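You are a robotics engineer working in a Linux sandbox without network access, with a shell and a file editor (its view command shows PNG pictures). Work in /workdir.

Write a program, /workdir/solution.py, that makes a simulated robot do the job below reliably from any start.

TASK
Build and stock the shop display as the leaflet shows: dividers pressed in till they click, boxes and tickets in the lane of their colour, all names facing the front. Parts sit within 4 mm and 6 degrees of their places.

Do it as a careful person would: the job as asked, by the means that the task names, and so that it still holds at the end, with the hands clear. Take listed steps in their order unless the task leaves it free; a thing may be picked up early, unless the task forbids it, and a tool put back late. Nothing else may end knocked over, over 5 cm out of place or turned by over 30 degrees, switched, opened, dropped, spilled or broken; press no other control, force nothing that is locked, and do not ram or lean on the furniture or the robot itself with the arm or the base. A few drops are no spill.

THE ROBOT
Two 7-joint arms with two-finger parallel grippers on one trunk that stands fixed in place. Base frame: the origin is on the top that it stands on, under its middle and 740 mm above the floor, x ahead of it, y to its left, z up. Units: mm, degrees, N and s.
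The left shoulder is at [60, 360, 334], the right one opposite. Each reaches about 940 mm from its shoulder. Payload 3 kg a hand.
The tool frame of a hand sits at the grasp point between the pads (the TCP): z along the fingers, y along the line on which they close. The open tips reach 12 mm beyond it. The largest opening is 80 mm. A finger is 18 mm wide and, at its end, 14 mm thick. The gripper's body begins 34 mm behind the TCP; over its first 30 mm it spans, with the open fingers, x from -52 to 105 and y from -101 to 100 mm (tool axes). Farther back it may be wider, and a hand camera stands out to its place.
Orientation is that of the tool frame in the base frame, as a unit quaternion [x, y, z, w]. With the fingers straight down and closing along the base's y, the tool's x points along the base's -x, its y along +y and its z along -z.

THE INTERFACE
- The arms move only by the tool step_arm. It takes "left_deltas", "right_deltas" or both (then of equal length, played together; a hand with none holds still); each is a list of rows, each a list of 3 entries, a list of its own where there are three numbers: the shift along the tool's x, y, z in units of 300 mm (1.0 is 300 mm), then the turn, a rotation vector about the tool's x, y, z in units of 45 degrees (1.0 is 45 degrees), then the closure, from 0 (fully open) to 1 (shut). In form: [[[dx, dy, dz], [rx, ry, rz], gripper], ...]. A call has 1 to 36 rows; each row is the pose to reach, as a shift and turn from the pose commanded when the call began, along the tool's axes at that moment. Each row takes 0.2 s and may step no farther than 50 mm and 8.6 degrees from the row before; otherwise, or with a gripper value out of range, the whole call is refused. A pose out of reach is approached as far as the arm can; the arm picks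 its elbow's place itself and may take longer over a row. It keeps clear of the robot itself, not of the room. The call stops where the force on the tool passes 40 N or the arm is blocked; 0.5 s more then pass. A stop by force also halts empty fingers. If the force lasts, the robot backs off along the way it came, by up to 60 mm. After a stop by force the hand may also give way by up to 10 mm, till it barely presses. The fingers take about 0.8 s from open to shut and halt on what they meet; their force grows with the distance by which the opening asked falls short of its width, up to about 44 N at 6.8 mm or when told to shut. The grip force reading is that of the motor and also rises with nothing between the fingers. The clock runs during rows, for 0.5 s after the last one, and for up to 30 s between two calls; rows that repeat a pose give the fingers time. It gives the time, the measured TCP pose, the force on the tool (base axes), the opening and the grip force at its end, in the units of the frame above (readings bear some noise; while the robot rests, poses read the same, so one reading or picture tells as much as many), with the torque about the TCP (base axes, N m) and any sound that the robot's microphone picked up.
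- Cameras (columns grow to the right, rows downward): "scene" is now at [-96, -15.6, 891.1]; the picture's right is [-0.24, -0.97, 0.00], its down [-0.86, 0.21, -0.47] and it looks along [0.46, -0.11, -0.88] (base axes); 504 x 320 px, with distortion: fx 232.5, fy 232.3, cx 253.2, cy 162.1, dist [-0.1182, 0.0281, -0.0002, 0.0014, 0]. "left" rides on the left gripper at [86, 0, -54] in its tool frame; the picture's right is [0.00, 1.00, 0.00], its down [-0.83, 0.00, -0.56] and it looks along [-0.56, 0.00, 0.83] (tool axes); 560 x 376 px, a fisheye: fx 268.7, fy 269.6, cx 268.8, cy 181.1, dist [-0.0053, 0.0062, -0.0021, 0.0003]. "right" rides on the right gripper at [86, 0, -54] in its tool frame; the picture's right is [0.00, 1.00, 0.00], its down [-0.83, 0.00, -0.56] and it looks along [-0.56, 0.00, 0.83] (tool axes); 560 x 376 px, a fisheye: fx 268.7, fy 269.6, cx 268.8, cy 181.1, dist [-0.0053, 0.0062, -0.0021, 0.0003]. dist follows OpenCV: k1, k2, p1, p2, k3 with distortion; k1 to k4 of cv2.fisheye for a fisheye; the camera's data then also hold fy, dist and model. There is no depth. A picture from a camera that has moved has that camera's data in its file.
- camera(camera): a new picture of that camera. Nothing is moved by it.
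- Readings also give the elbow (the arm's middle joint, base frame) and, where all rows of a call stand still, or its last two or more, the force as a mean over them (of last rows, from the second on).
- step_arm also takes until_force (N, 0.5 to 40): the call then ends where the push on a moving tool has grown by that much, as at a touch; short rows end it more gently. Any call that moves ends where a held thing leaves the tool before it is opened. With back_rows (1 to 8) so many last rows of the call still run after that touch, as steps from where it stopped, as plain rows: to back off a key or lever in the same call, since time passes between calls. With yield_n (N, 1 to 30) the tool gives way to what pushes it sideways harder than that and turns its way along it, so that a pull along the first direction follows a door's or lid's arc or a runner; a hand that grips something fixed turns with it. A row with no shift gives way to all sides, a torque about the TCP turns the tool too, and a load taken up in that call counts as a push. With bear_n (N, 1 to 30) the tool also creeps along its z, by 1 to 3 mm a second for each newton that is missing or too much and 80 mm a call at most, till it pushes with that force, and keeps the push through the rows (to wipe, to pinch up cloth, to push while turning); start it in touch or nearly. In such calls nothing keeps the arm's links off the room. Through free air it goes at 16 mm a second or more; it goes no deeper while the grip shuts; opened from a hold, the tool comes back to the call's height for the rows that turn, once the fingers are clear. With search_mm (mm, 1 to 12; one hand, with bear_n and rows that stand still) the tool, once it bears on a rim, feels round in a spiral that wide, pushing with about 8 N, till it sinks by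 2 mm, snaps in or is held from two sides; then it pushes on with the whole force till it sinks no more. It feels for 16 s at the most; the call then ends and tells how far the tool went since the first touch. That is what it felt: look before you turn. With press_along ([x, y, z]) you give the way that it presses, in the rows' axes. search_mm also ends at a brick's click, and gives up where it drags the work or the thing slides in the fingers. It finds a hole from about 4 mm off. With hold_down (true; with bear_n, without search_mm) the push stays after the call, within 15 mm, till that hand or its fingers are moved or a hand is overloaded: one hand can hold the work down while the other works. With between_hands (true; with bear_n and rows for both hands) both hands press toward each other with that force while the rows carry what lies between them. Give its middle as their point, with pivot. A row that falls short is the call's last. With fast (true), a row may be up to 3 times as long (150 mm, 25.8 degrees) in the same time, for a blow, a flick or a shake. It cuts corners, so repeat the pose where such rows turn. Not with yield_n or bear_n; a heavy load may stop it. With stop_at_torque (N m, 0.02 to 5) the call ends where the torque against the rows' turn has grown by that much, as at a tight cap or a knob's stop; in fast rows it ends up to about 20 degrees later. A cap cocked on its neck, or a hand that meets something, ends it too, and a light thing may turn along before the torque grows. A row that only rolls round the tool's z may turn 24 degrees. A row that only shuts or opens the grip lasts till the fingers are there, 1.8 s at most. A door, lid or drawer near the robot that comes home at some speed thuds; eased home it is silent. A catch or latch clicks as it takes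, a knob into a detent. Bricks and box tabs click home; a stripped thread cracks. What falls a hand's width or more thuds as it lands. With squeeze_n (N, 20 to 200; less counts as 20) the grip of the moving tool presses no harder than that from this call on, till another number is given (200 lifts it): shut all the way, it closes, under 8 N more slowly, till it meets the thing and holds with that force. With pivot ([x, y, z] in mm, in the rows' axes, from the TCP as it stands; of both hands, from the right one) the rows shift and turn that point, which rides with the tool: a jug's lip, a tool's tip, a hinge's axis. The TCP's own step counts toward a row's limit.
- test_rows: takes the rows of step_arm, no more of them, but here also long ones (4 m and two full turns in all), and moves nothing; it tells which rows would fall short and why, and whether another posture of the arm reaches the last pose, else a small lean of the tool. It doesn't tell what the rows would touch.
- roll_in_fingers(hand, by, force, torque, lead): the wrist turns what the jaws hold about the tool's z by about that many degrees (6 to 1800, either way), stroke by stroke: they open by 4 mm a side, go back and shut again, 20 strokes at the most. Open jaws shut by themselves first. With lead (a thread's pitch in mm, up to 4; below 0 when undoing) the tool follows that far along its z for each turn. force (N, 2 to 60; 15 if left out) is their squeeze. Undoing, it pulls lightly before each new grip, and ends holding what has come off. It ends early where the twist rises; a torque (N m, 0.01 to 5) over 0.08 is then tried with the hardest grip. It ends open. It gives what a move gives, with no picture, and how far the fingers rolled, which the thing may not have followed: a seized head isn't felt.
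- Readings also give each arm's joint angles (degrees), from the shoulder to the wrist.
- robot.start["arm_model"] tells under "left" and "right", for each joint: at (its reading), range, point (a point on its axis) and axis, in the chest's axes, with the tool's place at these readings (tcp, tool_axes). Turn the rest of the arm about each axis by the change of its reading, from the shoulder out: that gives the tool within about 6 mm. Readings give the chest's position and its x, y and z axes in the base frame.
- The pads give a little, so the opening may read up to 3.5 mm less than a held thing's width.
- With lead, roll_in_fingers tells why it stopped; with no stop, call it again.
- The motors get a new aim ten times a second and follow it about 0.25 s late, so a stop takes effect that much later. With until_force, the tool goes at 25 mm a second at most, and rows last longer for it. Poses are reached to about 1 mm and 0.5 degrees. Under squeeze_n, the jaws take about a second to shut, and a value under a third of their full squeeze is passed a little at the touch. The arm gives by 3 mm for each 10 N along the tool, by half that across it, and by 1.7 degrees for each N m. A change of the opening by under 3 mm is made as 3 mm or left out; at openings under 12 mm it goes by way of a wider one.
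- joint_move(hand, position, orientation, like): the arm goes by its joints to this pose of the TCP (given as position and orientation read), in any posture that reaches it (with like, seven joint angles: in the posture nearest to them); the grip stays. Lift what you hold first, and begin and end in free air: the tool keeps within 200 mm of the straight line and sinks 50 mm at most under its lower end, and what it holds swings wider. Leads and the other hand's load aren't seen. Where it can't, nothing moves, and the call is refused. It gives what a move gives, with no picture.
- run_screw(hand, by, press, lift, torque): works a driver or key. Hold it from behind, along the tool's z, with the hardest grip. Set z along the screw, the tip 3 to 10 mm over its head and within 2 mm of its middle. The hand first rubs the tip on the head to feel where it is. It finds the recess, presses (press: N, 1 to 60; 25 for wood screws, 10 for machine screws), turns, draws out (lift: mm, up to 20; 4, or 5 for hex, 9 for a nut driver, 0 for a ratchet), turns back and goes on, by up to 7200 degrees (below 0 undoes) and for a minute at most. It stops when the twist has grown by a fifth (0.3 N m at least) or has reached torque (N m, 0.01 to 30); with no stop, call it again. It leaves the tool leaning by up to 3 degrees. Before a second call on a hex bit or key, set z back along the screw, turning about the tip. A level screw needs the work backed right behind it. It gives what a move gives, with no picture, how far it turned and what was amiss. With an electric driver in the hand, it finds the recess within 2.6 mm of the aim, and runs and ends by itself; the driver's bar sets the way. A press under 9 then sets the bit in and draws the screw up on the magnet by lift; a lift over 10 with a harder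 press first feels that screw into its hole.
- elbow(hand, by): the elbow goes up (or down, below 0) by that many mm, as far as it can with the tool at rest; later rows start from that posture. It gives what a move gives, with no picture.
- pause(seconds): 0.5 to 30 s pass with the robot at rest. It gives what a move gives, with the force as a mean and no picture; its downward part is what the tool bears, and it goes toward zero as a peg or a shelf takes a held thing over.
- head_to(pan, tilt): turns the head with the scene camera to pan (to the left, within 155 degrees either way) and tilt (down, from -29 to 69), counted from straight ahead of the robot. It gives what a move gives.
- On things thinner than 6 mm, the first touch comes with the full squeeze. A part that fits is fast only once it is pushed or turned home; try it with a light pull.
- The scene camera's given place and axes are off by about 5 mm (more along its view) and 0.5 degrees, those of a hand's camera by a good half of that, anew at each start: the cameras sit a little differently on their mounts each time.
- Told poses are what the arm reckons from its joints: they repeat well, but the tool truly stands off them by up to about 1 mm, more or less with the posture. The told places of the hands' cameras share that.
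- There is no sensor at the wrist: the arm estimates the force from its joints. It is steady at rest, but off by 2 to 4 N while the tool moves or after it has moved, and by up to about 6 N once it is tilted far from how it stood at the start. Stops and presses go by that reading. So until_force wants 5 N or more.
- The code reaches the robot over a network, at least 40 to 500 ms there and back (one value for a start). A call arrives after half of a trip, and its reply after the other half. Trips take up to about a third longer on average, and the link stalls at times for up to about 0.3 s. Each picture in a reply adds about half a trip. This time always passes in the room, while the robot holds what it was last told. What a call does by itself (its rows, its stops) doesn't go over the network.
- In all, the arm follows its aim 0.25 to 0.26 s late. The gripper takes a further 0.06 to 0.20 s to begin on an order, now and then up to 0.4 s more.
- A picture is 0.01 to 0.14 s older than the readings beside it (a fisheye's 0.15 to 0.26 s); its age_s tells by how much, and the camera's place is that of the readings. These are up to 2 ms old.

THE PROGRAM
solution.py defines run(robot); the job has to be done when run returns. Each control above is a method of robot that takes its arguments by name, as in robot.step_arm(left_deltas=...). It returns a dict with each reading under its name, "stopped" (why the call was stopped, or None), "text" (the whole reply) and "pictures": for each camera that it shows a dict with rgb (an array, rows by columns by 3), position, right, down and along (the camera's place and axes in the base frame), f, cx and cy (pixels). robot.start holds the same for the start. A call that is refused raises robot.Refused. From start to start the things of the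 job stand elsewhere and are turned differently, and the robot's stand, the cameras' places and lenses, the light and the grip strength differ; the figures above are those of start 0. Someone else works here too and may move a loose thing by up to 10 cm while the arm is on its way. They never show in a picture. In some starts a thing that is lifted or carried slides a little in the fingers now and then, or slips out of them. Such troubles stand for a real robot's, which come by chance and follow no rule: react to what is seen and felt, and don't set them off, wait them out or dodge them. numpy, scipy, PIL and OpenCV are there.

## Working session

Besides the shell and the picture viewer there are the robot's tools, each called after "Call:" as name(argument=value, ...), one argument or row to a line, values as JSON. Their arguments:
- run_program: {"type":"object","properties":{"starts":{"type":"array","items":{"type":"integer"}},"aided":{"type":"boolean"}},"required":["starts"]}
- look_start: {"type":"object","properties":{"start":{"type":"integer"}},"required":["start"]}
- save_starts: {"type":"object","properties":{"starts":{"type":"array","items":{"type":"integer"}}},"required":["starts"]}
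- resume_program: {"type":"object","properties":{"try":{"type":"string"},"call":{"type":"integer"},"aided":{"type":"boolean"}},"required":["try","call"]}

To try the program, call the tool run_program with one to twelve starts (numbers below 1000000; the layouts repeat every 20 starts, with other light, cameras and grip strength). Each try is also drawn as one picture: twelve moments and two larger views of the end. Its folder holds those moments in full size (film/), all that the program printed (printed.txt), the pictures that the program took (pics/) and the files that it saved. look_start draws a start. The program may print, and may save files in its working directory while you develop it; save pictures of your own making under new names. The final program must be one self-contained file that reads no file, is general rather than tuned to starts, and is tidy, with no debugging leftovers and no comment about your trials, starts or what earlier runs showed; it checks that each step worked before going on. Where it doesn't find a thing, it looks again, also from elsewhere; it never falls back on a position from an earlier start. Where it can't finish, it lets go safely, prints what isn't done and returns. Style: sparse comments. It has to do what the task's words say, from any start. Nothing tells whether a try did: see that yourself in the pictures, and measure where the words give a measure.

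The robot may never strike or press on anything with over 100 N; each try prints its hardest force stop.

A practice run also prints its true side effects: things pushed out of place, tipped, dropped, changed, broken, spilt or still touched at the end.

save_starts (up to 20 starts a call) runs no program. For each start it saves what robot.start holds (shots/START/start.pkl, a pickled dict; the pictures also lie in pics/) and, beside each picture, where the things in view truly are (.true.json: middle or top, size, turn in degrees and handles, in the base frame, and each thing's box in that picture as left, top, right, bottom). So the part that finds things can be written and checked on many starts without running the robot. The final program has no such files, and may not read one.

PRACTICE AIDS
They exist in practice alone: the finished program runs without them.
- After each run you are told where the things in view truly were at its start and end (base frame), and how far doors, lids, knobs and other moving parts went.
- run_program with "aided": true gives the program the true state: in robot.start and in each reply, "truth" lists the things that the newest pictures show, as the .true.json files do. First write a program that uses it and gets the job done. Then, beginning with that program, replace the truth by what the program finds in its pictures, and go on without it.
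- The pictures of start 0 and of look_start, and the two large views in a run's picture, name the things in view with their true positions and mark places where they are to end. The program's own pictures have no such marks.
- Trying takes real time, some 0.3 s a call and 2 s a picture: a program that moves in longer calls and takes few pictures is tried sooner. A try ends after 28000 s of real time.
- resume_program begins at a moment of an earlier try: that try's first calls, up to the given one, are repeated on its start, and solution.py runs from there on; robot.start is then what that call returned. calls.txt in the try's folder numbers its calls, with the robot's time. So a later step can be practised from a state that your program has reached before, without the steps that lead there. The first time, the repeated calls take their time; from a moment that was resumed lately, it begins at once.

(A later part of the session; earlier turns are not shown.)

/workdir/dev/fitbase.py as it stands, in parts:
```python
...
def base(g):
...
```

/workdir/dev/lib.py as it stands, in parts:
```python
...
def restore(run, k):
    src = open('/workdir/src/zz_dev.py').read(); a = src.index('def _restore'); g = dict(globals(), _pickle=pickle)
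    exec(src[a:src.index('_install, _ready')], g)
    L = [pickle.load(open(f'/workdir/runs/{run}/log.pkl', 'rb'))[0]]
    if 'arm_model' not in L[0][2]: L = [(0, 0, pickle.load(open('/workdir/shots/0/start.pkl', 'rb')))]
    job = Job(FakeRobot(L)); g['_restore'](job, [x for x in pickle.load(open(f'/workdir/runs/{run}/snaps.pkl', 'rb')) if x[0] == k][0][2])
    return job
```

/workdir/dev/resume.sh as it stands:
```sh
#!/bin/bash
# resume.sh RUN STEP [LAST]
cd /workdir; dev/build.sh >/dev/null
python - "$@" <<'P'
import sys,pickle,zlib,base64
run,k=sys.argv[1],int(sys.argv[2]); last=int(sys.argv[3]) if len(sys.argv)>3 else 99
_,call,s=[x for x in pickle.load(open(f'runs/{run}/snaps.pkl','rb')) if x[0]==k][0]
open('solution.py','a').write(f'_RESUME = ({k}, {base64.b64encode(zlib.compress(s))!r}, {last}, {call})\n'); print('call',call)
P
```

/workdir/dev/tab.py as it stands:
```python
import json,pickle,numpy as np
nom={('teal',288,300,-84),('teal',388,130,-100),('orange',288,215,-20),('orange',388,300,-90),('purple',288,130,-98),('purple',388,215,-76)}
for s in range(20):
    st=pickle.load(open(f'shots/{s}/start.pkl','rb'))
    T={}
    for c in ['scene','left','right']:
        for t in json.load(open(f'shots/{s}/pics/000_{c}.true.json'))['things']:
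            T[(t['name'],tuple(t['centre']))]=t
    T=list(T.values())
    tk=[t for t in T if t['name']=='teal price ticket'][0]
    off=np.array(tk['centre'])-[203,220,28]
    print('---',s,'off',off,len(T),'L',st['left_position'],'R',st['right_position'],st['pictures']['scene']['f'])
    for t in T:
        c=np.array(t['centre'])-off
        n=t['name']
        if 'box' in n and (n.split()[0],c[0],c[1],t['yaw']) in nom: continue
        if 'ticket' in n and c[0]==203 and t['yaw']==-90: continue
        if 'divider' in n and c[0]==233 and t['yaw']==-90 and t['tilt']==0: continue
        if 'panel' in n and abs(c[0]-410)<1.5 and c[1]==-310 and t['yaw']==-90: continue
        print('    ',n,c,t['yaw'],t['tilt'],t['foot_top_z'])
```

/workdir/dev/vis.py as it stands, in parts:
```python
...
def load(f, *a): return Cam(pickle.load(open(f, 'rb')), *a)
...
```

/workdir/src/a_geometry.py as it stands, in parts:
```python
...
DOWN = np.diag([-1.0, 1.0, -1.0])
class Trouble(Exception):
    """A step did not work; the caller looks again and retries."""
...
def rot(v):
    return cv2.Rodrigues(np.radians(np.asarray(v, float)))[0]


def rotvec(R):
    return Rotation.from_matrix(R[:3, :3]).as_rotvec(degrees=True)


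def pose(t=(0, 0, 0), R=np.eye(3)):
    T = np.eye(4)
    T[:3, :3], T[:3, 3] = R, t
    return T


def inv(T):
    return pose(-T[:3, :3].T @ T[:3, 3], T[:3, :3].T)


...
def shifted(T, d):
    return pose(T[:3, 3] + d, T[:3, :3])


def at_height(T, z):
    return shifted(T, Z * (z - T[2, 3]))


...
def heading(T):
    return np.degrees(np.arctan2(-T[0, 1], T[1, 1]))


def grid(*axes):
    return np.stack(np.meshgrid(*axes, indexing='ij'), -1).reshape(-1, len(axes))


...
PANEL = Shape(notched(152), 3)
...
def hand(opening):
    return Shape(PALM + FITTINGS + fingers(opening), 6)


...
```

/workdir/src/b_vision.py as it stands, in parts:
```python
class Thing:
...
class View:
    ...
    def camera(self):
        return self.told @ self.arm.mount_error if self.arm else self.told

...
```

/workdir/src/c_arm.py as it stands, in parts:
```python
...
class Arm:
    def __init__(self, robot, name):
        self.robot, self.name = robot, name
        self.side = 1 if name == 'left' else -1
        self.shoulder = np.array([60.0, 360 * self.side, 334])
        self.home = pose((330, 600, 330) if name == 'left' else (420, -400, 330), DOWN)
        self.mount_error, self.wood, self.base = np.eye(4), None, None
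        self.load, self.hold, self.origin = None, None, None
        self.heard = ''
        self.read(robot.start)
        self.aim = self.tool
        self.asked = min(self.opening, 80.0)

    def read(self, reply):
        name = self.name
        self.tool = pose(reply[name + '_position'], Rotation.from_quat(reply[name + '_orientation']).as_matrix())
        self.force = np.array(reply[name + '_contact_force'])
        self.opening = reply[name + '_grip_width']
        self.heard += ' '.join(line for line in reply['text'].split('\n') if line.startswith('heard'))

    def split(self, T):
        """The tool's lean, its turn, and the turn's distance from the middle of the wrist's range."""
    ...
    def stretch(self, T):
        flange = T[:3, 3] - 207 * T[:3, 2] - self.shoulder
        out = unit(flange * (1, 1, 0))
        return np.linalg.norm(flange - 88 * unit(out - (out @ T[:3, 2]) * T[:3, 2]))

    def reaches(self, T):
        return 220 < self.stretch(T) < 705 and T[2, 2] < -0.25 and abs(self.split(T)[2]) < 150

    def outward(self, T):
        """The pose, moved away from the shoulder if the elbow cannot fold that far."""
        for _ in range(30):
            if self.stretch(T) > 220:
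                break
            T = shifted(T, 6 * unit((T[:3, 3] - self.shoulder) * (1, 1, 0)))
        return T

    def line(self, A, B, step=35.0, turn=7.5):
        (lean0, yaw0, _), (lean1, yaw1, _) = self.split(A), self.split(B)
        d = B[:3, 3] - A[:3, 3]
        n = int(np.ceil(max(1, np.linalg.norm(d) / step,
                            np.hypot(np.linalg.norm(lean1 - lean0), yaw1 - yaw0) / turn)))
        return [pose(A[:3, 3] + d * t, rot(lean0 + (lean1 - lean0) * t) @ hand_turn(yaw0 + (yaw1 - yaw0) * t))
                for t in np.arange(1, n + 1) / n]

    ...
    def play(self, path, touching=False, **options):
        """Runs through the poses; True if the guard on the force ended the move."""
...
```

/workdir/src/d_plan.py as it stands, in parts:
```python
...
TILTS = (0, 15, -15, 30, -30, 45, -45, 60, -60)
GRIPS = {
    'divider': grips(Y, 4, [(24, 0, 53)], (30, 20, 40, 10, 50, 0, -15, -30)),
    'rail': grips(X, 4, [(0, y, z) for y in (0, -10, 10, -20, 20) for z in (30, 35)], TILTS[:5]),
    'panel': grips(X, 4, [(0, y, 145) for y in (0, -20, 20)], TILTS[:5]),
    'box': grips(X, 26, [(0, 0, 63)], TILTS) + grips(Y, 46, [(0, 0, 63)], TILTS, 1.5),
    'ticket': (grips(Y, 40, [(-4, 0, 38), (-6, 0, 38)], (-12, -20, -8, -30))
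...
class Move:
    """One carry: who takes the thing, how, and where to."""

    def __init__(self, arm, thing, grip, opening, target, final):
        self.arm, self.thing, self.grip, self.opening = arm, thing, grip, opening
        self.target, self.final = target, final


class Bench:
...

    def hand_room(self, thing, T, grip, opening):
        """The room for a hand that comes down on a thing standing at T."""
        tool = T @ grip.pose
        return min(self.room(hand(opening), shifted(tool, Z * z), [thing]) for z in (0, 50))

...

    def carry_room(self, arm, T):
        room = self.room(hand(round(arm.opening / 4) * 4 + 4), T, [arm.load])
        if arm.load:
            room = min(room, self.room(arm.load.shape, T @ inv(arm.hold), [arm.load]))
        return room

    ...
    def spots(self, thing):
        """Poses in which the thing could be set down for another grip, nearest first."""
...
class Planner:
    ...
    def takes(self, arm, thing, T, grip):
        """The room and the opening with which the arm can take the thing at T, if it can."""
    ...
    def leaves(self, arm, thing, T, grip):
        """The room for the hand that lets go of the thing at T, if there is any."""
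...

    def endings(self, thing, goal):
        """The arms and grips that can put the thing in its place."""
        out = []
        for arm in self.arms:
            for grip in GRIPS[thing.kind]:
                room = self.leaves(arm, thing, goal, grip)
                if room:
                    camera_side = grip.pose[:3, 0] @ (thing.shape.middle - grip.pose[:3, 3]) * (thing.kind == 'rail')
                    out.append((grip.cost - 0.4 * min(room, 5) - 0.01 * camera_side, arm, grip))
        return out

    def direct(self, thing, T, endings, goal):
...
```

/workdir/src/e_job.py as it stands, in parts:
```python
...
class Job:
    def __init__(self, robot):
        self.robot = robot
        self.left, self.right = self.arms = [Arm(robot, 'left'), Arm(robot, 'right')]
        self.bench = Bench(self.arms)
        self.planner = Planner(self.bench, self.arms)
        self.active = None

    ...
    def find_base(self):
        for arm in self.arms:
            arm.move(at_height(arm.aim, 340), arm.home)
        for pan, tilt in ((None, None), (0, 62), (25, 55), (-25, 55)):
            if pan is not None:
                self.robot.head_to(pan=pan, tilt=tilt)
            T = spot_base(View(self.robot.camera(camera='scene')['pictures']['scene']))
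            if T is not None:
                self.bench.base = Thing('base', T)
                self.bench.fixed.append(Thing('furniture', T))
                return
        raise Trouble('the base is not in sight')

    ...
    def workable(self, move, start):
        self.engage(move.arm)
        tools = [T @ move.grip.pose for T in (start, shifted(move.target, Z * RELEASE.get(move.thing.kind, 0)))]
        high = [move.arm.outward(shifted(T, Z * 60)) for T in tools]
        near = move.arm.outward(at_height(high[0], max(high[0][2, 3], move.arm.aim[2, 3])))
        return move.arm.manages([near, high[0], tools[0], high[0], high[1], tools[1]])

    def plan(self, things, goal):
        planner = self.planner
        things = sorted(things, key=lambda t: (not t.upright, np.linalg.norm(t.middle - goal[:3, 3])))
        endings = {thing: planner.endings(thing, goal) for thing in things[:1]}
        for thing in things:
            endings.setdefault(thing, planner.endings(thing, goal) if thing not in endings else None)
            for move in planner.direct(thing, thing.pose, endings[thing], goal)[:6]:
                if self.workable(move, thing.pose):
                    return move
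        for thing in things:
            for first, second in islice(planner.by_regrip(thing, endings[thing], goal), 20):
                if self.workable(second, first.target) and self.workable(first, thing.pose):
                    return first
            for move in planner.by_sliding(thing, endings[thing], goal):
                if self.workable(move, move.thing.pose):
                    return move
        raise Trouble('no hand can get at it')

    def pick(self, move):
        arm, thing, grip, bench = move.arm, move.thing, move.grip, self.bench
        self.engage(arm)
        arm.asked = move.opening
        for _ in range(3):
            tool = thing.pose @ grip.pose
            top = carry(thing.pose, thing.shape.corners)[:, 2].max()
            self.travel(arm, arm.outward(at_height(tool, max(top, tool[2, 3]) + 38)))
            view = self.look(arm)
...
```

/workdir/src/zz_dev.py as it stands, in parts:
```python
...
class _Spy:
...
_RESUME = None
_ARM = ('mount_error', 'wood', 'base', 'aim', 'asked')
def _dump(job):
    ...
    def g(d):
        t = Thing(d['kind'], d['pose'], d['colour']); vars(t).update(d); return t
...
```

```bash
cd /workdir && ls runs/015_start8 runs/015_start8/pics | head -80; tail -40 runs/015_start8/notes.txt; cat dev/calls.py; python dev/calls.py 015_start8 108 175 | cut -c1-200
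```

```text
runs/015_start8:
calls.txt
film
film.png
log.pkl
notes.txt
pics
printed.txt
snaps.pkl
solution.py

runs/015_start8/pics:
000_left.json
000_left.png
000_right.json
000_right.png
000_scene.json
000_scene.png
004_scene.json
004_scene.png
008_left.json
008_left.png
011_left.json
011_left.png
015_left.json
015_left.png
019_left.json
019_left.png
023_left.json
023_left.png
028_left.json
028_left.png
032_left.json
032_left.png
038_right.json
038_right.png
041_right.json
041_right.png
045_right.json
045_right.png
051_right.json
051_right.png
054_right.json
054_right.png
059_right.json
059_right.png
063_right.json
063_right.png
067_right.json
067_right.png
075_right.json
075_right.png
081_right.json
081_right.png
084_right.json
084_right.png
092_right.json
092_right.png
103_right.json
103_right.png
107_right.json
107_right.png
114_right.json
114_right.png
119_right.json
119_right.png
123_right.json
123_right.png
130_right.json
130_right.png
135_right.json
135_right.png
139_right.json
139_right.png
167_right.json
167_right.png
174_right.json
174_right.png
[76] press 72.3 [ 0.9 -0.5 12.1] 
[77] press 71.5 [-3.  -3.8 18. ] heard: snap
[81] confirm divider [-0.3  -0.    0.04] [ 0.45 -0.    0.11] 0.81 132 <err [ 0.4 -0.5 -0.4] yaw 0 tilt 0> <err [ 0.7 -0.5 -0.4] yaw -0 tilt 0>
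[81] STEP 2 ('divider', 'divider')
[84] pick divider right [24.  0. 53.] [-0. 20. -0.] moved [-0.11 -0.04  0.06] [-0.47  0.   -0.06] 0.9 133 <err [ 0.5 -0.5  0.8] yaw -0 tilt 0>
[90] hold divider [ 0.28  0.08 -0.28] [-0.27 -0.7  -0.21] 0.79 85 <err [ 0.3 -0.4  0.8] yaw -0 tilt 0> <err [ 0.4 -0.3  0.9] yaw 0 tilt 0>
[90] base [0.25 0.38 0.06] [-0.17 -0.   -0.03] 0.77 335
[92] lower divider (0, 0) True 0.7 [ 2.5  3.7 -2.8] heard: snap
[95] confirm divider [ 0.22 -0.04  0.07] [-0.06  0.   -0.27] 0.91 119 <err [ 0.8 -0.5 -0.2] yaw -0 tilt 0> <err [ 0.6 -0.5 -0.2] yaw -0 tilt 0>
[95] STEP 3 ('divider', 'divider')
[98] pick divider right [24.  0. 53.] [-0. 20. -0.] moved [0.06 0.23 0.07] [-0.32 -0.   -0.18] 0.95 133 <err [ 0.7 -0.4  0.7] yaw -0 tilt 0>
[104] hold divider [-0.1   0.35 -0.29] [-0.2  -0.01 -0.06] 0.82 87 <err [ 0.5 -0.   0.9] yaw -0 tilt 0> <err [0.7 0.4 1.2] yaw -0 tilt 0>
[104] base [ 0.35 -0.23  0.29] [-0.17 -0.   -0.05] 0.85 294
[106] lower divider (0, 0) True 0.1 [ 1.3  1.2 -1.4] heard: snap
[109] confirm divider [-0.29 -0.32  0.  ] [ 0.62 -0.01 -0.39] 0.68 131 <err [ 0.2 -0.8 -0.1] yaw -0 tilt 0> <err [ 0.5 -0.5 -0.1] yaw -0 tilt 0>
[109] STEP 4 ('rail', 'rail')
[112] pick panel right [  0.   0. 145.] [-3. -3. 90.] moved [-0.69  0.36 -0.04] [-0.01 -0.53  0.04] 0.9 167 <err [ 1.4 -0.8 -1.1] yaw -0 tilt 5>
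[123] TEST left hand would fall short: row 5, 6, 7, 8, 9, 10, 11 (row 5: the arm would meet the other arm; short by 115.0 mm and 12.0 degrees
[125] TEST left hand would fall short: row 5, 6, 7, 8, 9, 10, 11 (row 5: the arm would meet the other arm; short by 115.0 mm and 12.0 degrees
[127] TEST left hand would fall short: row 5, 6, 7, 8, 9, 10, 11 (row 5: the arm would meet the other arm; short by 115.0 mm and 12.0 degrees
[129] TEST left hand would fall short: row 5, 6, 7, 8, 9, 10, 11, 12 (row 5: the arm would meet the other arm; short by 115.0 mm and 12.0 deg
[130] TEST left hand would fall short: row 5, 6, 7, 8, 9 (row 5: the arm would meet the other arm; short by 42.0 mm and 4.0 degrees; another 
[131] TEST left hand would fall short: row 5, 6, 7, 8 (row 5: the arm would meet the other arm; short by 12.0 mm and 1.0 degrees; another pos
[132] TEST left hand would fall short: row 5, 6, 7, 8 (row 5: the arm would meet the other arm; short by 12.0 mm and 1.0 degrees; another pos
[134] TEST right hand would fall short: row 15 (row 15: the arm would meet the robot's body; short by 50.0 mm and 0.0 degrees; another postur
[138] pick rail right [  0. -10.  30.] [ 22. -24.  88.] moved [-0.09  1.08 -0.13] [-0.03  0.39 -0.08] 0.82 197 <err [ 0.1 -0.3 -0. ] yaw -0 tilt 0>
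[144] hold rail [-0.03 -0.2   1.33] [ 0.15 -1.38 -0.02] 0.18 84 <err [-5.7  0.2 -7.9] yaw -0 tilt 27> <err [-4.7 -0.1 -8.8] yaw -0 tilt 27>
[146] lower rail (0, 0) True 28.4 [0.3 1.3 0. ] 
[149] lower rail (0, 0.9) True 27.3 [ 1.1  1.5 -0.5] 
[152] lower rail (0, -0.9) True 26.0 [-0.1  2.5 -0.5] 
[155] lower rail (0.9, 0) True 25.0 [ 0.2  0.5 -1.8] 
[158] lower rail (-0.9, 0) True 23.0 [1.  2.7 0.2] 
[161] lower rail (0.9, 0.9) True 20.3 [ 0.6  1.7 -0.3] 
[164] lower rail (-0.9, -0.9) True 19.4 [ 0.5  1.9 -0.4] 
[167] lower rail (0.9, -0.9) True 18.4 [-0.3  2.9  1. ] 
[170] lower rail (-0.9, 0.9) True 17.6 [-0.4  3.7  0.8] 
[173] lower rail (0, 1.8) True 16.1 [1.4 1.4 0.5] 
[176] lower rail (0, -1.8) True 14.7 [ 0.6  1.2 -0.6] 
[179] lower rail (1.8, 0) True 13.8 [0.6 3.1 0.1] 
[182] lower rail (-1.8, 0) True 12.7 [-0.5  2.3  1.1] 
import pickle,sys
L=pickle.load(open(f'/workdir/runs/{sys.argv[1]}/log.pkl','rb')); s=sys.argv[4] if len(sys.argv)>4 else 'right'
for i in range(int(sys.argv[2]),min(len(L),int(sys.argv[3])+1)):
    n,k,r=L[i]
    if n=='step_arm': print(i,r['time'],r[s+'_position'],r[s+'_orientation'],'F',r[s+'_contact_force'],'M',r[s+'_moment'],r[s+'_grip_width'],r[s+'_grasp_force'],(r['stopped'] or '')[:60],[l for l in r['text'].split('\n') if l.startswith('heard')])
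    else: print(i,n)
108 202.5 [377.4, -71.6, 128.3] [0.002, 0.986, -0.001, -0.168] F [-1.2, 1.3, 0.4] M [-0.36, -0.12, -0.01] 14.1 0.1  []
109 camera
110 test_rows
111 216.3 [456.4, -261.2, 198.5] [-0.707, 0.707, -0.026, 0.028] F [-0.9, 3.4, -1.0] M [-0.53, 0.02, -0.03] 23.9 0.2  []
112 camera
113 217.7 [453.6, -260.7, 180.4] [-0.706, 0.706, -0.028, 0.031] F [0.1, 1.4, 0.3] M [-0.24, 0.12, 0.1] 23.9 0.1  []
114 219.7 [454.5, -260.9, 152.3] [-0.706, 0.706, -0.028, 0.031] F [-1.1, 1.3, 0.4] M [-0.25, -0.12, 0.0] 23.9 0.0  []
115 221.0 [454.4, -260.9, 152.3] [-0.707, 0.707, -0.028, 0.03] F [-2.0, 1.8, 2.2] M [-0.44, -0.09, -0.03] 4.0 27.9  []
116 222.0 [454.3, -260.9, 152.8] [-0.706, 0.706, -0.028, 0.031] F [-0.9, 1.0, -0.2] M [-0.23, -0.09, 0.0] 4.0 27.8  []
117 226.3 [454.6, -176.5, 153.1] [0.706, -0.706, 0.03, -0.03] F [-0.8, 0.2, -1.6] M [-0.2, 0.24, 0.06] 4.0 27.4  []
118 227.3 [454.7, -176.6, 153.1] [0.706, -0.706, 0.03, -0.03] F [-0.7, 0.5, -1.7] M [-0.18, 0.24, 0.07] 4.0 28.7  []
119 228.6 [454.8, -176.5, 152.1] [-0.706, 0.706, -0.029, 0.031] F [0.4, 0.8, -1.1] M [-0.19, 0.12, 0.1] 14.1 0.1  []
120 230.5 [454.6, -176.0, 207.5] [-0.706, 0.706, -0.029, 0.031] F [0.5, 0.8, 0.1] M [-0.11, 0.18, 0.03] 14.1 0.1  []
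121 test_rows
122 238.4 [419.7, -399.5, 330.1] [-0.001, 1.0, -0.001, 0.001] F [0.4, 2.1, 0.2] M [-0.45, 0.24, 0.1] 14.1 0.1  []
123 test_rows
124 test_rows
125 test_rows
126 test_rows
127 test_rows
128 test_rows
129 test_rows
130 test_rows
131 test_rows
132 test_rows
133 test_rows
134 test_rows
135 test_rows
136 test_rows
137 248.7 [394.3, -272.1, 81.6] [0.685, -0.682, -0.173, -0.189] F [0.9, 0.6, 1.3] M [-0.16, 0.16, 0.14] 23.9 0.1  []
138 camera
139 250.1 [393.3, -269.8, 63.3] [0.684, -0.683, -0.175, -0.186] F [-1.2, 0.9, 1.3] M [-0.26, 0.04, 0.05] 23.9 0.0  []
140 251.9 [393.2, -270.6, 39.1] [0.684, -0.683, -0.175, -0.186] F [1.1, 1.1, 1.5] M [-0.48, 0.3, 0.22] 23.9 0.0  []
141 253.3 [393.1, -270.6, 39.1] [0.684, -0.683, -0.176, -0.185] F [1.2, 1.4, 1.3] M [-0.53, 0.41, 0.29] 4.0 27.6  []
142 254.8 [393.2, -270.1, 61.3] [0.684, -0.683, -0.176, -0.185] F [1.4, 0.7, 1.1] M [-0.41, 0.31, 0.0] 4.0 28.4  []
143 260.8 [343.9, -140.5, 84.2] [0.0, 0.966, -0.002, 0.258] F [1.3, 1.5, -0.1] M [-0.29, 0.29, -0.06] 4.0 27.9  []
144 camera
145 262.2 [343.0, -140.5, 83.9] [0.0, 0.966, -0.002, 0.258] F [0.9, 1.6, -0.5] M [-0.31, 0.23, -0.09] 4.0 27.8  []
146 263.9 [343.5, -140.1, 67.6] [0.001, 0.966, -0.003, 0.259] F [0.3, 1.3, 0.0] M [-0.25, 0.23, -0.07] 4.0 27.8 stopped in row 1 (right hand): the force on the tool changed []
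147 264.9 [342.5, -140.7, 72.2] [0.0, 0.966, -0.002, 0.258] F [0.1, 2.7, -0.3] M [-0.39, 0.19, -0.13] 4.0 27.7  []
148 266.0 [343.6, -141.1, 72.0] [0.001, 0.967, -0.002, 0.254] F [0.5, 3.0, -0.5] M [-0.46, 0.17, -0.1] 4.0 27.8  []
149 267.3 [344.0, -140.8, 66.5] [0.001, 0.967, -0.002, 0.254] F [1.1, 1.5, -0.5] M [-0.33, 0.19, -0.12] 4.0 28.4 stopped in row 1 (right hand): the force on the tool changed []
150 268.3 [344.1, -140.6, 69.8] [0.001, 0.967, -0.002, 0.254] F [1.2, 1.8, -1.5] M [-0.42, 0.13, -0.14] 4.0 27.6  []
151 269.4 [342.0, -140.9, 70.6] [0.002, 0.966, 0.003, 0.258] F [0.4, 2.4, -0.9] M [-0.42, 0.11, -0.06] 4.0 28.0  []
152 270.6 [341.4, -139.7, 65.2] [0.001, 0.966, 0.002, 0.259] F [-0.1, 2.5, -0.5] M [-0.39, 0.09, -0.12] 4.0 28.2 stopped in row 1 (right hand): the force on the tool changed []
153 271.7 [341.5, -140.1, 69.1] [0.002, 0.966, 0.003, 0.258] F [-0.4, 1.5, -1.4] M [-0.27, -0.04, -0.07] 4.0 27.9  []
154 272.8 [343.0, -142.0, 69.8] [0.0, 0.966, -0.002, 0.258] F [-0.5, 3.0, -1.6] M [-0.46, -0.02, -0.14] 4.0 27.7  []
155 274.0 [343.4, -142.0, 64.2] [0.0, 0.966, -0.002, 0.258] F [0.2, 0.5, -1.8] M [-0.36, 0.09, 0.08] 4.0 27.5 stopped in row 1 (right hand): the force on the tool changed []
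156 275.1 [343.6, -142.0, 68.3] [0.0, 0.966, -0.002, 0.258] F [-0.1, 1.6, -0.4] M [-0.42, 0.12, 0.12] 4.0 28.0  []
157 276.1 [342.8, -139.5, 68.3] [0.0, 0.966, -0.002, 0.258] F [1.2, 0.6, -0.3] M [-0.36, 0.16, 0.14] 4.0 27.8  []
158 277.4 [343.1, -139.4, 62.2] [0.0, 0.966, -0.002, 0.258] F [1.0, 2.7, 0.2] M [-0.58, 0.26, -0.05] 4.0 28.1 stopped in row 1 (right hand): the force on the tool changed []
159 278.5 [343.1, -139.4, 66.0] [0.0, 0.966, -0.002, 0.258] F [0.2, 1.5, -1.5] M [-0.52, 0.13, 0.03] 4.0 27.6  []
160 279.5 [344.3, -141.5, 65.9] [0.001, 0.967, -0.002, 0.254] F [-0.1, 2.0, 0.0] M [-0.43, 0.19, -0.01] 4.0 28.2  []
161 280.9 [344.3, -141.5, 59.5] [0.001, 0.967, -0.002, 0.254] F [0.6, 1.7, -0.3] M [-0.26, 0.14, -0.05] 4.0 27.7 stopped in row 1 (right hand): the force on the tool changed []
162 281.9 [344.3, -141.4, 62.9] [0.001, 0.967, -0.002, 0.254] F [1.1, 2.0, -0.2] M [-0.29, 0.17, -0.01] 4.0 27.9  []
163 283.0 [342.4, -139.3, 63.7] [0.001, 0.966, -0.002, 0.258] F [0.4, 1.0, -0.5] M [-0.2, 0.03, 0.08] 4.0 27.8  []
164 284.2 [342.7, -139.2, 58.6] [0.0, 0.966, -0.002, 0.258] F [0.5, 1.9, -0.4] M [-0.33, 0.22, 0.0] 4.0 27.4 stopped in row 1 (right hand): the force on the tool changed []
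165 285.3 [341.8, -139.3, 62.6] [0.001, 0.966, -0.002, 0.258] F [1.1, 2.3, -1.6] M [-0.35, 0.16, -0.12] 4.0 28.3  []
166 286.5 [341.8, -141.3, 62.4] [0.001, 0.966, -0.002, 0.258] F [0.5, 2.7, -0.9] M [-0.4, 0.18, -0.13] 4.0 28.2  []
167 287.9 [341.7, -141.9, 57.6] [0.0, 0.966, -0.002, 0.258] F [-0.3, 2.9, 1.0] M [-0.42, 0.29, -0.1] 4.0 28.2 stopped in row 1 (right hand): the force on the tool changed []
168 288.9 [341.9, -141.5, 62.4] [0.001, 0.966, -0.002, 0.258] F [-0.2, 3.2, -1.5] M [-0.49, 0.12, -0.14] 4.0 27.8  []
169 290.0 [344.0, -139.2, 61.9] [0.001, 0.966, -0.002, 0.258] F [0.3, 2.0, -0.8] M [-0.39, 0.2, -0.09] 4.0 28.1  []
170 291.2 [343.9, -139.0, 56.8] [0.0, 0.966, -0.002, 0.258] F [-0.4, 3.7, 0.8] M [-0.53, 0.14, -0.03] 4.0 28.1 stopped in row 1 (right hand): the force on the tool changed []
171 292.3 [344.1, -139.0, 60.6] [0.001, 0.966, -0.002, 0.258] F [-0.7, 2.9, 0.0] M [-0.5, 0.07, 0.02] 4.0 28.0  []
172 293.4 [344.7, -140.6, 61.2] [0.0, 0.967, -0.001, 0.254] F [0.5, 1.9, -1.1] M [-0.39, 0.14, 0.06] 4.0 28.2  []
173 294.6 [345.2, -140.7, 55.3] [0.0, 0.967, -0.001, 0.254] F [1.4, 1.4, 0.5] M [-0.33, 0.33, -0.04] 4.0 27.6 stopped in row 1 (right hand): the force on the tool changed []
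174 295.8 [345.4, -140.5, 59.5] [0.0, 0.967, -0.002, 0.254] F [0.2, 1.0, -1.6] M [-0.3, 0.18, -0.01] 4.0 28.1  []
175 296.8 [340.9, -140.6, 59.1] [0.0, 0.966, -0.002, 0.258] F [0.9, 1.6, 0.1] M [-0.35, 0.3, -0.05] 4.0 27.8  []
```

View /workdir/start0/pics/000_scene.png

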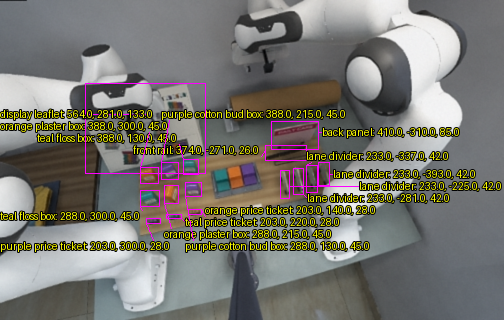

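```bash
cd /workdir && python - <<'P'
import pickle
L=pickle.load(open('runs/015_start8/log.pkl','rb'))
rows=L[143][1]['right_deltas']; print(len(rows))
open('dev/x_rail.py','w').write('''
ROWS=%r
def run(robot):
    a=Arm(robot,'right'); a.asked=0; T0=a.aim
    path=[T0@pose(np.array(r[0])*300,rot(np.array(r[1])*45)) for r in ROWS]
    def show():
        r=robot.camera(camera='right')
        print(a.tool[:3,3].round(), round(heading(a.tool)), [(t['name'][-5:],t['centre'],t['yaw'],t['tilt']) for t in r['truth'] if t['name'][-4:] in('rail','anel')])
    show()
    for k in range(0,len(path),2):
        a.play(path[k:k+2]); show()
''' % [[[float(v) for v in r[0]],[float(v) for v in r[1]]] for r in rows])
P
cat src/a_geometry.py src/b_vision.py src/c_arm.py dev/x_rail.py > solution.py; sed -n 140,146p runs/015_start8/calls.txt | cut -c1-150
```

```text
26
140 251.9 s step_arm
141 253.3 s step_arm
142 254.8 s step_arm
143 260.8 s step_arm
144 261.0 s camera
145 262.2 s step_arm
146 263.9 s step_arm
```

Call:
resume_program(
  try="015_start8",
  call=142,
  aided=true,
)

```text
start 8: the program ran to its end; ended at 273 s after 27 calls; force stops 0; side effects: ld rail is still touched; picture: runs/016_start8/film.png
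truly, at the start (base frame, mm): front rail middle [390.0, -260.0, 26.0], turned -90.0 degrees; back panel middle [460.0, -260.0, 85.0], turned -90.0 degrees; teal floss box middle [338.0, 350.0, 45.0], turned -84.0 degrees; teal floss box middle [456.0, 178.0, 45.0], turned 110.0 degrees; teal price ticket middle [253.0, 270.0, 28.0], turned -90.0 degrees; orange plaster box middle [338.0, 265.0, 45.0], turned -20.0 degrees; orange plaster box middle [438.0, 350.0, 45.0], turned -90.0 degrees; orange price ticket middle [253.0, 190.0, 28.0], turned -90.0 degrees; purple cotton bud box middle [351.0, 182.0, 45.0], turned 176.0 degrees; purple cotton bud box middle [438.0, 265.0, 45.0], turned -76.0 degrees; purple price ticket middle [253.0, 350.0, 28.0], turned -90.0 degrees; lane divider middle [283.0, -175.0, 42.0], turned -90.0 degrees; lane divider middle [283.0, -231.0, 42.0], turned -90.0 degrees; lane divider middle [283.0, -287.0, 42.0], turned -90.0 degrees; lane divider middle [283.0, -343.0, 42.0], turned -90.0 degrees; display leaflet middle [615.0, 350.0, 133.0], turned -92.0 degrees
truly, at the end (base frame, mm): front rail middle [358.0, -137.0, 78.0], turned -180.0 degrees; back panel middle [472.0, -177.0, 85.0], turned -90.0 degrees; teal floss box middle [338.0, 350.0, 45.0], turned -84.0 degrees; teal floss box middle [456.0, 178.0, 45.0], turned 110.0 degrees; teal price ticket middle [253.0, 270.0, 28.0], turned -90.0 degrees; orange plaster box middle [338.0, 265.0, 45.0], turned -20.0 degrees; orange plaster box middle [438.0, 350.0, 45.0], turned -90.0 degrees; orange price ticket middle [253.0, 190.0, 28.0], turned -90.0 degrees; purple cotton bud box middle [351.0, 182.0, 45.0], turned 176.0 degrees; purple cotton bud box middle [438.0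, 265.0, 45.0], turned -76.0 degrees; purple price ticket middle [253.0, 350.0, 28.0], turned -90.0 degrees; lane divider middle [353.0, 91.0, 51.0], turned -90.0 degrees; lane divider middle [353.0, 37.0, 51.0], turned -90.0 degrees; lane divider middle [353.0, -17.0, 51.0], turned -90.0 degrees; lane divider middle [353.0, -71.0, 51.0], turned -90.0 degrees; display base middle [353.0, 10.0, 34.0], turned -90.0 degrees
[ 393. -270.   61.] 90 [(' rail', [390.0, -259.0, 48.0], -90.0, 1), ('panel', [459.0, -177.0, 85.0], -90.0, 5)]
[ 393. -270.  125.] 90 [(' rail', [390.0, -259.0, 112.0], -90.0, 1), ('panel', [459.0, -177.0, 85.0], -90.0, 5)]
[ 393. -271.  188.] 90 [(' rail', [389.0, -260.0, 174.0], -90.0, 1), ('panel', [459.0, -177.0, 85.0], -90.0, 5)]
[ 393. -270.  219.] 90 [(' rail', [390.0, -260.0, 205.0], -90.0, 1), ('panel', [459.0, -177.0, 85.0], -90.0, 5)]
[ 386. -251.  219.] 78 [(' rail', [385.0, -241.0, 205.0], -102.0, 4), ('panel', [459.0, -177.0, 85.0], -90.0, 5)]
[ 390. -229.  219.] 64 [(' rail', [390.0, -219.0, 205.0], -115.0, 7), ('panel', [459.0, -177.0, 85.0], -90.0, 5)]
[ 393. -205.  218.] 52 [(' rail', [396.0, -195.0, 204.0], -128.0, 8), ('panel', [459.0, -177.0, 85.0], -90.0, 5)]
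[ 390. -182.  219.] 38 [(' rail', [395.0, -174.0, 204.0], -142.0, 8), ('panel', [459.0, -177.0, 85.0], -90.0, 5)]
[ 383. -162.  218.] 26 [(' rail', [390.0, -155.0, 204.0], -155.0, 7), ('panel', [459.0, -177.0, 85.0], -90.0, 5)]
[ 375. -141.  219.] 12 [(' rail', [384.0, -136.0, 205.0], -168.0, 4), ('panel', [459.0, -177.0, 85.0], -90.0, 5)]
[ 357. -129.  220.] 0 [(' rail', [368.0, -126.0, 206.0], 180.0, 0), ('panel', [459.0, -177.0, 85.0], -90.0, 5)]
[ 354. -132.  186.] 0 [(' rail', [365.0, -129.0, 173.0], 180.0, 3), ('panel', [459.0, -177.0, 85.0], -90.0, 5)]
[ 346. -138.  118.] 0 [(' rail', [362.0, -135.0, 111.0], -180.0, 26), ('panel', [472.0, -177.0, 85.0], -90.0, 5)]
[ 343. -140.   84.] 0 [(' rail', [358.0, -137.0, 78.0], -180.0, 26), ('panel', [472.0, -177.0, 85.0], -90.0, 5)]
```

```bash
cd /workdir
python dev/tab.py 2>/dev/null | cut -c1-220 | head -24
```

```text
--- 0 off [0. 0. 0.] 16 L [487.0, 247.8, 262.9] R [600.4, -210.4, 303.4] 232.5
     front rail [ 374. -271.   26.] 94.0 0 [9.0, 43.0]
     display leaflet [564. 281. 133.] -89.0 0 [0.0, 265.0]
--- 1 off [ 0. 50.  0.] 16 L [544.9, 343.2, 337.6] R [568.7, -214.4, 334.1] 220.3
     front rail [ 324. -418.   26.] 103.0 0 [9.0, 43.0]
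     display leaflet [570. 253. 133.] -91.0 0 [0.0, 265.0]
--- 2 off [0. 0. 0.] 16 L [563.1, 320.2, 331.8] R [592.7, -122.2, 354.8] 228.8
     front rail [466. -70.  11.] -76.0 98 [0.0, 22.0]
     purple cotton bud box [291. 154.  45.] 110.0 0 [9.0, 81.0]
     purple cotton bud box [407. 209.  45.] 73.0 0 [9.0, 81.0]
     display leaflet [567. 263. 133.] -92.0 0 [0.0, 265.0]
--- 3 off [  0. -50.   0.] 16 L [483.6, 239.3, 283.1] R [492.1, -175.6, 311.3] 269.3
     front rail [399. -96.  26.] 93.0 0 [9.0, 43.0]
     purple cotton bud box [408. 227.  45.] 172.0 0 [9.0, 81.0]
     display leaflet [562. 303. 133.] -89.0 0 [0.0, 265.0]
--- 4 off [50. 50.  0.] 16 L [446.1, 277.6, 354.4] R [570.2, -179.0, 358.6] 243.5
     front rail [ 384. -310.   26.] -96.0 0 [9.0, 43.0]
     orange plaster box [405. 281.  45.] 96.0 0 [9.0, 81.0]
     display leaflet [573. 290. 133.] -90.0 0 [0.0, 265.0]
--- 5 off [0. 0. 0.] 16 L [615.4, 280.5, 289.6] R [521.4, -181.3, 352.5] 263.9
     front rail [ 376. -248.   26.] -82.0 0 [9.0, 43.0]
     teal floss box [368. 143.  45.] -80.0 0 [9.0, 81.0]
     display leaflet [559. 288. 133.] -89.0 0 [0.0, 265.0]
--- 6 off [ 50. -50.   0.] 16 L [499.7, 124.9, 366.0] R [440.2, -269.5, 341.8] 296.4
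```

```bash
cd /workdir && ls shots/2/pics 2>/dev/null; ls runs; python - <<'P'
import json
for t in json.load(open('/workdir/shots/2/pics/000_scene.true.json')): print(t)
P
```

```text
000_left.json
000_left.png
000_left.true.json
000_right.json
000_right.png
000_right.true.json
000_scene.json
000_scene.png
000_scene.true.json
002_start1
003_start0
004_start8
005_start8
006_start8
007_start8
008_start0
008_start2
009_start1
009_start11
009_start16
009_start3
009_start4
009_start7
010_start1
011_start8
012_start8
013_start8
014_start8
015_start8
016_start8
time_s
things
```

```bash
cd /workdir && python - <<'P'
import re
s=open('src/d_plan.py').read()
a=s.index("    def hand_room("); b=s.index("    def carry_room(")
s=s[:a]+'''    def shaft_room(self, shape, T, thing, heights):
        """The room for a shape that comes straight down to T."""
        room = 25
        for z in heights:
            room = min(room, self.room(shape, shifted(T, Z * z), [thing]))
            if room < 0:
                break
        return room

    def hand_room(self, thing, T, grip, opening):
        return self.shaft_room(hand(opening), T @ grip.pose, thing, (0, 45, 90))

    def route(self, arm, goal):
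        """Up, across at the lowest safe height, and down."""
        lowest = max(arm.aim[2, 3], goal[2, 3])
        ends = min(self.carry_room(arm, T) for T in (arm.aim, goal)) - 1.5
        for margin, height in grid([15, 5, 0], np.arange(lowest, max(lowest, 340) + 1, 15)):
            start = at_height(arm.aim, height)
            across = [arm.outward(T) for T in [start] + arm.line(start, at_height(goal, height), 25)]
            legs = arm.line(arm.aim, across[0], 25) + arm.line(across[-1], goal, 25)
            if (all(self.carry_room(arm, T) > margin for T in across)
                    and all(self.carry_room(arm, T) > min(margin, ends) for T in legs)):
                return across[:1] + across + across[-1:] + [goal, goal]
        raise Trouble(f'no free way for the {arm.name} hand')

'''+s[b:]
a=s.index("    def endings(")
s=s[:a]+'''    def direct(self, thing, T, goal, final=True):
        """The moves that carry the thing from T to the goal, best first."""
        moves = []
        for arm in self.arms:
            for grip in GRIPS[thing.kind]:
                taking = arm.reaches(goal @ grip.pose) and self.takes(arm, thing, T, grip)
                room = taking and self.leaves(arm, thing, goal, grip)
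                if room:
                    cost = (grip.cost - 0.4 * min(room, 5) - 0.5 * taking[0]
                            + arm.strain(T @ grip.pose) + arm.strain(goal @ grip.pose))
                    moves.append(Move(arm, thing, grip, taking[1], goal, final, cost))
        return sorted(moves, key=lambda move: move.cost)

    def by_regrip(self, thing, goal):
        """Pairs of moves: to a spot, and from there to the goal."""
        starts = [(arm, grip, self.takes(arm, thing, thing.pose, grip))
                  for grip in sorted(GRIPS[thing.kind], key=lambda g: g.cost) for arm in self.arms]
        starts = [s for s in starts if s[2]]
        for spot in self.bench.spots(thing) if starts else []:
            if self.bench.shaft_room(thing.shape, spot, thing, range(21, 160, 30)) < 6:
                continue
            firsts = (Move(arm, thing, grip, taking[1], spot, False) for arm, grip, taking in starts
                      if (self.leaves(arm, thing, spot, grip) or 0) > 3)
            firsts = list(islice(firsts, 4))
            for second in self.direct(thing, spot, goal)[:1] if firsts else []:
                yield from ((first, second) for first in firsts)

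    def by_sliding(self, thing, goal):
        """Slides of the panel along its holder that make room for the thing's move, best first."""
        moves = []
        for panel in [t for t in self.bench.things if t.kind == 'panel' and not t.placed and t is not thing]:
            start = panel.pose
            holder = next((h.pose for h in self.bench.holders if h.kind == 'panel holder'), start)
            for shift in (0, 50, -50, 75, -75, 100, -100, 125):
                target = shifted(start, holder[:3, 1] * (shift - (start - holder)[:3, 3] @ holder[:3, 1]))
                if np.linalg.norm(target - start) < 20 or self.bench.room(PANEL, shifted(target, Z * 20), [panel]) < 3:
                    continue
                panel.pose = target
                after = self.direct(thing, thing.pose, goal)
                panel.pose = start
                for move in self.direct(panel, start, target, False)[:2] if after else []:
                    move.cost = after[0].cost + abs(shift) / 200
                    moves.append(move)
        return sorted(moves, key=lambda move: move.cost)
'''
s=s.replace('''    def __init__(self, arm, thing, grip, opening, target, final):
        self.arm, self.thing, self.grip, self.opening = arm, thing, grip, opening
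        self.target, self.final = target, final''','''    def __init__(self, arm, thing, grip, opening, target, final, cost=0.0):
        self.arm, self.thing, self.grip, self.opening = arm, thing, grip, opening
        self.target, self.final, self.cost = target, final, cost''')
s=s.replace("for y in (0, -10, 10, -20, 20) for z in (30, 35)], TILTS[:5])","for y in (0, -10, 10) for z in (30, 35)], TILTS[:5])")
open('src/d_plan.py','w').write(s)

s=open('src/c_arm.py').read()
s=s.replace('''        return 220 < self.stretch(T) < 705 and T[2, 2] < -0.25 and abs(self.split(T)[2]) < 150
''','''        return (220 < self.stretch(T) < 705 and T[2, 2] < -0.25 and abs(self.split(T)[2]) < 150
                and T[1, 3] * self.side > -215)

    def strain(self, T):
        return max(0, abs(self.split(T)[2]) - 110) / 20 + self.stretch(T) / 400
''')
s=s.replace("self.load, self.hold, self.origin = None, None, None","self.load, self.hold, self.width, self.origin = None, None, 0, None")
open('src/c_arm.py','w').write(s)

s=open('src/e_job.py').read()
a=s.index("    def plan("); b=s.index("    def pick(")
s=s[:a]+'''    def plan(self, things, goal):
        planner = self.planner
        things = sorted(things, key=lambda t: (not t.upright, np.linalg.norm(t.middle - goal[:3, 3])))
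        for thing in things:
            for move in planner.direct(thing, thing.pose, goal)[:6]:
                if self.workable(move, thing.pose):
                    return move
        for thing in things:
            for move in planner.by_sliding(thing, goal):
                if self.workable(move, move.thing.pose):
                    return move
            for first, second in islice(planner.by_regrip(thing, goal), 20):
                if self.workable(second, first.target) and self.workable(first, thing.pose):
                    return first
        raise Trouble('no hand can get at it')

'''+s[b:]
s=s.replace('''                self.bench.fixed.append(Thing('furniture', T))
                return''','''                self.bench.fixed.append(Thing('furniture', T))
                self.right.home = pose((420, T[1, 3] - 450, 350), DOWN)
                return''')
open('src/e_job.py','w').write(s)
s=open('src/zz_dev.py').read()
s=s.replace("_ARM = ('mount_error', 'wood', 'base', 'aim', 'asked')","_ARM = ('mount_error', 'wood', 'base', 'aim', 'asked', 'home')")
open('src/zz_dev.py','w').write(s)
P
cat > /tmp/pl.py <<'E'
import sys; sys.path.insert(0,'/workdir/dev')
from lib import *
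job=restore('015_start8',4); b=job.bench
rail=[t for t in b.things if t.kind=='rail'][0]
goal=b.base.pose@pose((-42,0,9))
t=time.time(); print(job.planner.direct(rail,rail.pose,goal), time.time()-t)
for m in job.planner.by_sliding(rail,goal): print(m.arm.name,m.target[:3,3],m.cost,m.grip.pose[:3,3], rotvec(m.target@m.grip.pose@inv(pose(R=DOWN))))
print(time.time()-t)
E
python /tmp/pl.py; dev/resume.sh 015_start8 4
```

```text
[] 0.22690081596374512
right [ 466.99 -136.      7.75] -3.2831135493540975 [  0.   0. 145.] [-3.32 -3.49 89.78]
right [ 466.99 -136.      7.75] -3.2831135493540975 [  0.   0. 145.] [  8.46 -15.27  89.78]
1.7290880680084229
call 109
```

Call:
resume_program(
  try="015_start8",
  call=109,
  aided=true,
)

```text
start 8: the program ran to its end; ended at 451 s after 156 calls; force stops 0; side effects: ld low teal is still touched; picture: runs/017_start8/film.png
truly, at the start (base frame, mm): front rail middle [390.0, -260.0, 26.0], turned -90.0 degrees; back panel middle [460.0, -260.0, 85.0], turned -90.0 degrees; teal floss box middle [338.0, 350.0, 45.0], turned -84.0 degrees; teal floss box middle [456.0, 178.0, 45.0], turned 110.0 degrees; teal price ticket middle [253.0, 270.0, 28.0], turned -90.0 degrees; orange plaster box middle [338.0, 265.0, 45.0], turned -20.0 degrees; orange plaster box middle [438.0, 350.0, 45.0], turned -90.0 degrees; orange price ticket middle [253.0, 190.0, 28.0], turned -90.0 degrees; purple cotton bud box middle [351.0, 182.0, 45.0], turned 176.0 degrees; purple cotton bud box middle [438.0, 265.0, 45.0], turned -76.0 degrees; purple price ticket middle [253.0, 350.0, 28.0], turned -90.0 degrees; lane divider middle [283.0, -175.0, 42.0], turned -90.0 degrees; lane divider middle [283.0, -231.0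, 42.0], turned -90.0 degrees; lane divider middle [283.0, -287.0, 42.0], turned -90.0 degrees; lane divider middle [283.0, -343.0, 42.0], turned -90.0 degrees; display leaflet middle [615.0, 350.0, 133.0], turned -92.0 degrees
truly, at the end (base frame, mm): front rail middle [308.0, 9.0, 35.0], turned -90.0 degrees; back panel middle [459.0, -136.0, 85.0], turned -90.0 degrees; teal floss box middle [330.0, 76.0, 107.0], turned -91.0 degrees; teal floss box middle [456.0, 178.0, 45.0], turned 110.0 degrees; teal price ticket middle [253.0, 270.0, 28.0], turned -90.0 degrees; orange plaster box middle [331.0, 11.0, 66.0], turned -90.0 degrees; orange plaster box middle [438.0, 350.0, 45.0], turned -90.0 degrees; orange price ticket middle [253.0, 190.0, 28.0], turned -90.0 degrees; purple cotton bud box middle [330.0, -43.0, 66.0], turned -91.0 degrees; purple cotton bud box middle [438.0, 265.0, 45.0], turned -76.0 degrees; purple price ticket middle [253.0, 350.0, 28.0], turned -90.0 degrees; lane divider middle [353.0, 91.0, 51.0], turned -90.0 degrees; lane divider middle [353.0, 37.0, 51.0], turned -90.0 degrees; lane divider middle [353.0, -17.0, 51.0], turned -90.0 degrees; lane divider middle [353.0, -71.0, 51.0], turned -90.0 degrees; display base middle [353.0, 10.0, 34.0], turned -90.0 degrees
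the rail is not where it was; trying again
the rail is not where it was; trying again
the teal box does not go in; trying again
Stopped: stuck.
Not done: teal box, purple box, orange box, teal box, panel, teal ticket, orange ticket, purple ticket
```

```bash
cd /workdir && cut -c1-260 runs/017_start8/notes.txt
```

```text
[0] STEP 4 ('rail', 'rail')
[3] pick panel right [  0.   0. 145.] [-3. -3. 90.] moved [-0.89  0.55 -0.07] [-0.01 -0.5   0.05] 0.91 167 <err [ 1.2 -0.6 -1.2] yaw -0 tilt 5>
[14] pick rail right [ 0.  0. 35.] [-1. -1. 90.] moved [2.3  1.35 0.06] [-0.02  0.01  1.37] 0.37 232 <err [ 2.5 -0.   0.2] yaw 1 tilt 0>
[24] stock [('panel', array([ 460., -136.,   85.]), 0, 0.73, 0.61), ('rail', array([ 390., -261.,   25.]), 0, 0.73, 0.0)]
[27] pick rail right [ 0.  0. 35.] [ 0.  0. 90.] moved [1.94 0.62 0.13] [0.   0.35 0.67] 0.32 232 <err [ 2.2  0.  -0.5] yaw 1 tilt 0>
[37] stock [('panel', array([ 460., -136.,   85.]), 0, 0.73, 0.61), ('rail', array([ 390., -261.,   25.]), 0, 0.76, 0.0)]
[40] pick rail right [ 0.  0. 35.] [-0. -0. 90.] moved [ 1.32  0.92 -0.01] [ 0.01 -0.21  0.88] 0.48 256 <err [ 1.5  0.1 -0.9] yaw 1 tilt 0>
[46] hold rail [ 1.71 -0.1  -1.12] [-0.37  0.16 -0.05] 0.72 147 <err [-0.1  2.7 -2.3] yaw -0 tilt 0> <err [-0.1  0.9 -1.1] yaw 0 tilt 0>
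[46] base [ 0.03 -0.57  0.1 ] [-0.17 -0.   -0.25] 0.64 237
[48] lower rail (0, 0) True 32.9 [0.7 0.5 0.4] 
[51] lower rail (0, 0.9) True 12.4 [-4.5  2.5  0.2] 
[54] lower rail (0, -0.9) True 12.2 [-0.9  2.7  0.6] 
[57] lower rail (0.9, 0) True 12.3 [-2.9  0.7  1.8] 
[60] lower rail (-0.9, 0) True 12.1 [-3.2  4.6  0.6] 
[63] lower rail (0.9, 0.9) True 12.3 [-1.   1.6 -0.4] 
[66] lower rail (-0.9, -0.9) True 12.0 [0.3 4.  0.9] 
[69] lower rail (0.9, -0.9) True 11.7 [-0.1  1.4  0.8] 
[72] lower rail (-0.9, 0.9) True 11.8 [0.3 0.9 3.6] 
[75] lower rail (0, 1.8) False -2.2 [-2.3  2.  -0.2] 
[78] confirm rail [ 1.28  0.02 -0.03] [ 0.01 -0.28  0.84] 0.42 163 <err [ 1.4  0.6 -0.3] yaw 1 tilt 0> <err [ 0.1  0.6 -0.3] yaw -0 tilt 0>
[78] STEP 5 ('box', 'purple')
[83] pick purple box left [ 0.  0. 63.] [ -0.   0. 176.] moved [ 0.31 -0.1  -0.54] [-0.1  -0.06 -0.06] 0.96 130 <err [-0.9 -0.3 -0.1] yaw -0 tilt 0>
[89] hold purple box [ 1.47  0.26 -0.54] [ 0.18  0.14 -0.02] 0.78 100 <err [-0.1 -2.9 -1.2] yaw -0 tilt 0> <err [ 0.1 -1.3 -0.6] yaw 0 tilt 0>
[89] base [ 0.91 -0.38 -0.  ] [-0.08  0.04 -0.49] 0.83 210
[91] lower box (0, 0) True -1.1 [ 1.2 -1.2  2.4] 
[94] confirm purple box [-0.78  1.42 -0.06] [-0.07 -0.03 -1.12] 0.9 94 <err [-0.2  0.  -0.2] yaw -0 tilt 0> <err [ 0.6 -1.4 -0.2] yaw 1 tilt 0>
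[94] STEP 6 ('box', 'orange')
[97] pick orange box left [ 0.  0. 63.] [  3.  15. -20.] moved [ 0.39 -0.49 -0.32] [ 0.03 -0.06  0.31] 0.9 111 <err [-0.1 -0.4 -0.3] yaw -0 tilt 0>
[103] hold orange box [ 2.    0.35 -0.38] [-0.02  0.17 -0.09] 0.72 98 <err [-0.2 -1.8 -0.6] yaw -0 tilt 0> <err [0.1 0.1 0.2] yaw -0 tilt 0>
[103] base [ 0.25 -0.19  0.04] [-0.08  0.04 -0.45] 0.86 261
[105] lower box (0, 0) True -1.0 [1.3 0.2 1. ] 
[108] confirm orange box [-0.63  0.37  0.13] [-0.07  0.02 -0.35] 0.94 84 <err [-1.  -1.  -0.2] yaw -0 tilt 0> <err [-0.4 -1.4 -0.3] yaw -0 tilt 0>
[108] STEP 7 ('box', 'teal')
[111] pick teal box left [ 0.  0. 63.] [-33. -36. -80.] moved [ 0.11 -2.53  0.37] [-0.24 -0.1   0.38] 0.94 111 <err [-0.  -1.9 -0.2] yaw -0 tilt 0>
[117] hold teal box [1.83 0.57 1.08] [0.08 0.93 0.23] 0.73 72 <err [-0.5 -2.1  1.4] yaw 0 tilt 0> <err [ 0.1 -1.1 -0.7] yaw -0 tilt 0>
[117] base [ 0.72 -0.66  0.03] [-0.08  0.04 -0.34] 0.75 83
[119] lower box (0, 0) True 40.3 [ 0.2 -2.5  1.1] 
[122] lower box (0, 0.9) True 39.0 [-0.9 -1.3  2.4] 
[125] lower box (0, -0.9) True 38.3 [-0.2 -1.3  2.6] 
[128] lower box (0.9, 0) True 38.1 [ 0.1 -0.6  2.4] 
[131] lower box (-0.9, 0) True 36.2 [ 0.8 -1.7  2.5] 
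[134] lower box (0.9, 0.9) True 36.7 [-0.3 -1.5  2.5] 
[137] lower box (-0.9, -0.9) True 35.1 [ 0.3 -0.8  1.5] 
[140] lower box (0.9, -0.9) True 33.3 [ 0.  -2.   3.7] 
[143] lower box (-0.9, 0.9) True 33.4 [ 0.  -2.3  1.9] 
[146] lower box (0, 1.8) True 33.6 [ 0.  -1.2  1.9] 
[149] lower box (0, -1.8) True 29.9 [ 0.6 -0.8  1. ] 
[152] lower box (1.8, 0) True 31.1 [ 0.2 -1.2  3.3] 
[155] lower box (-1.8, 0) True 30.5 [ 0.2 -1.3  1.1] 
```

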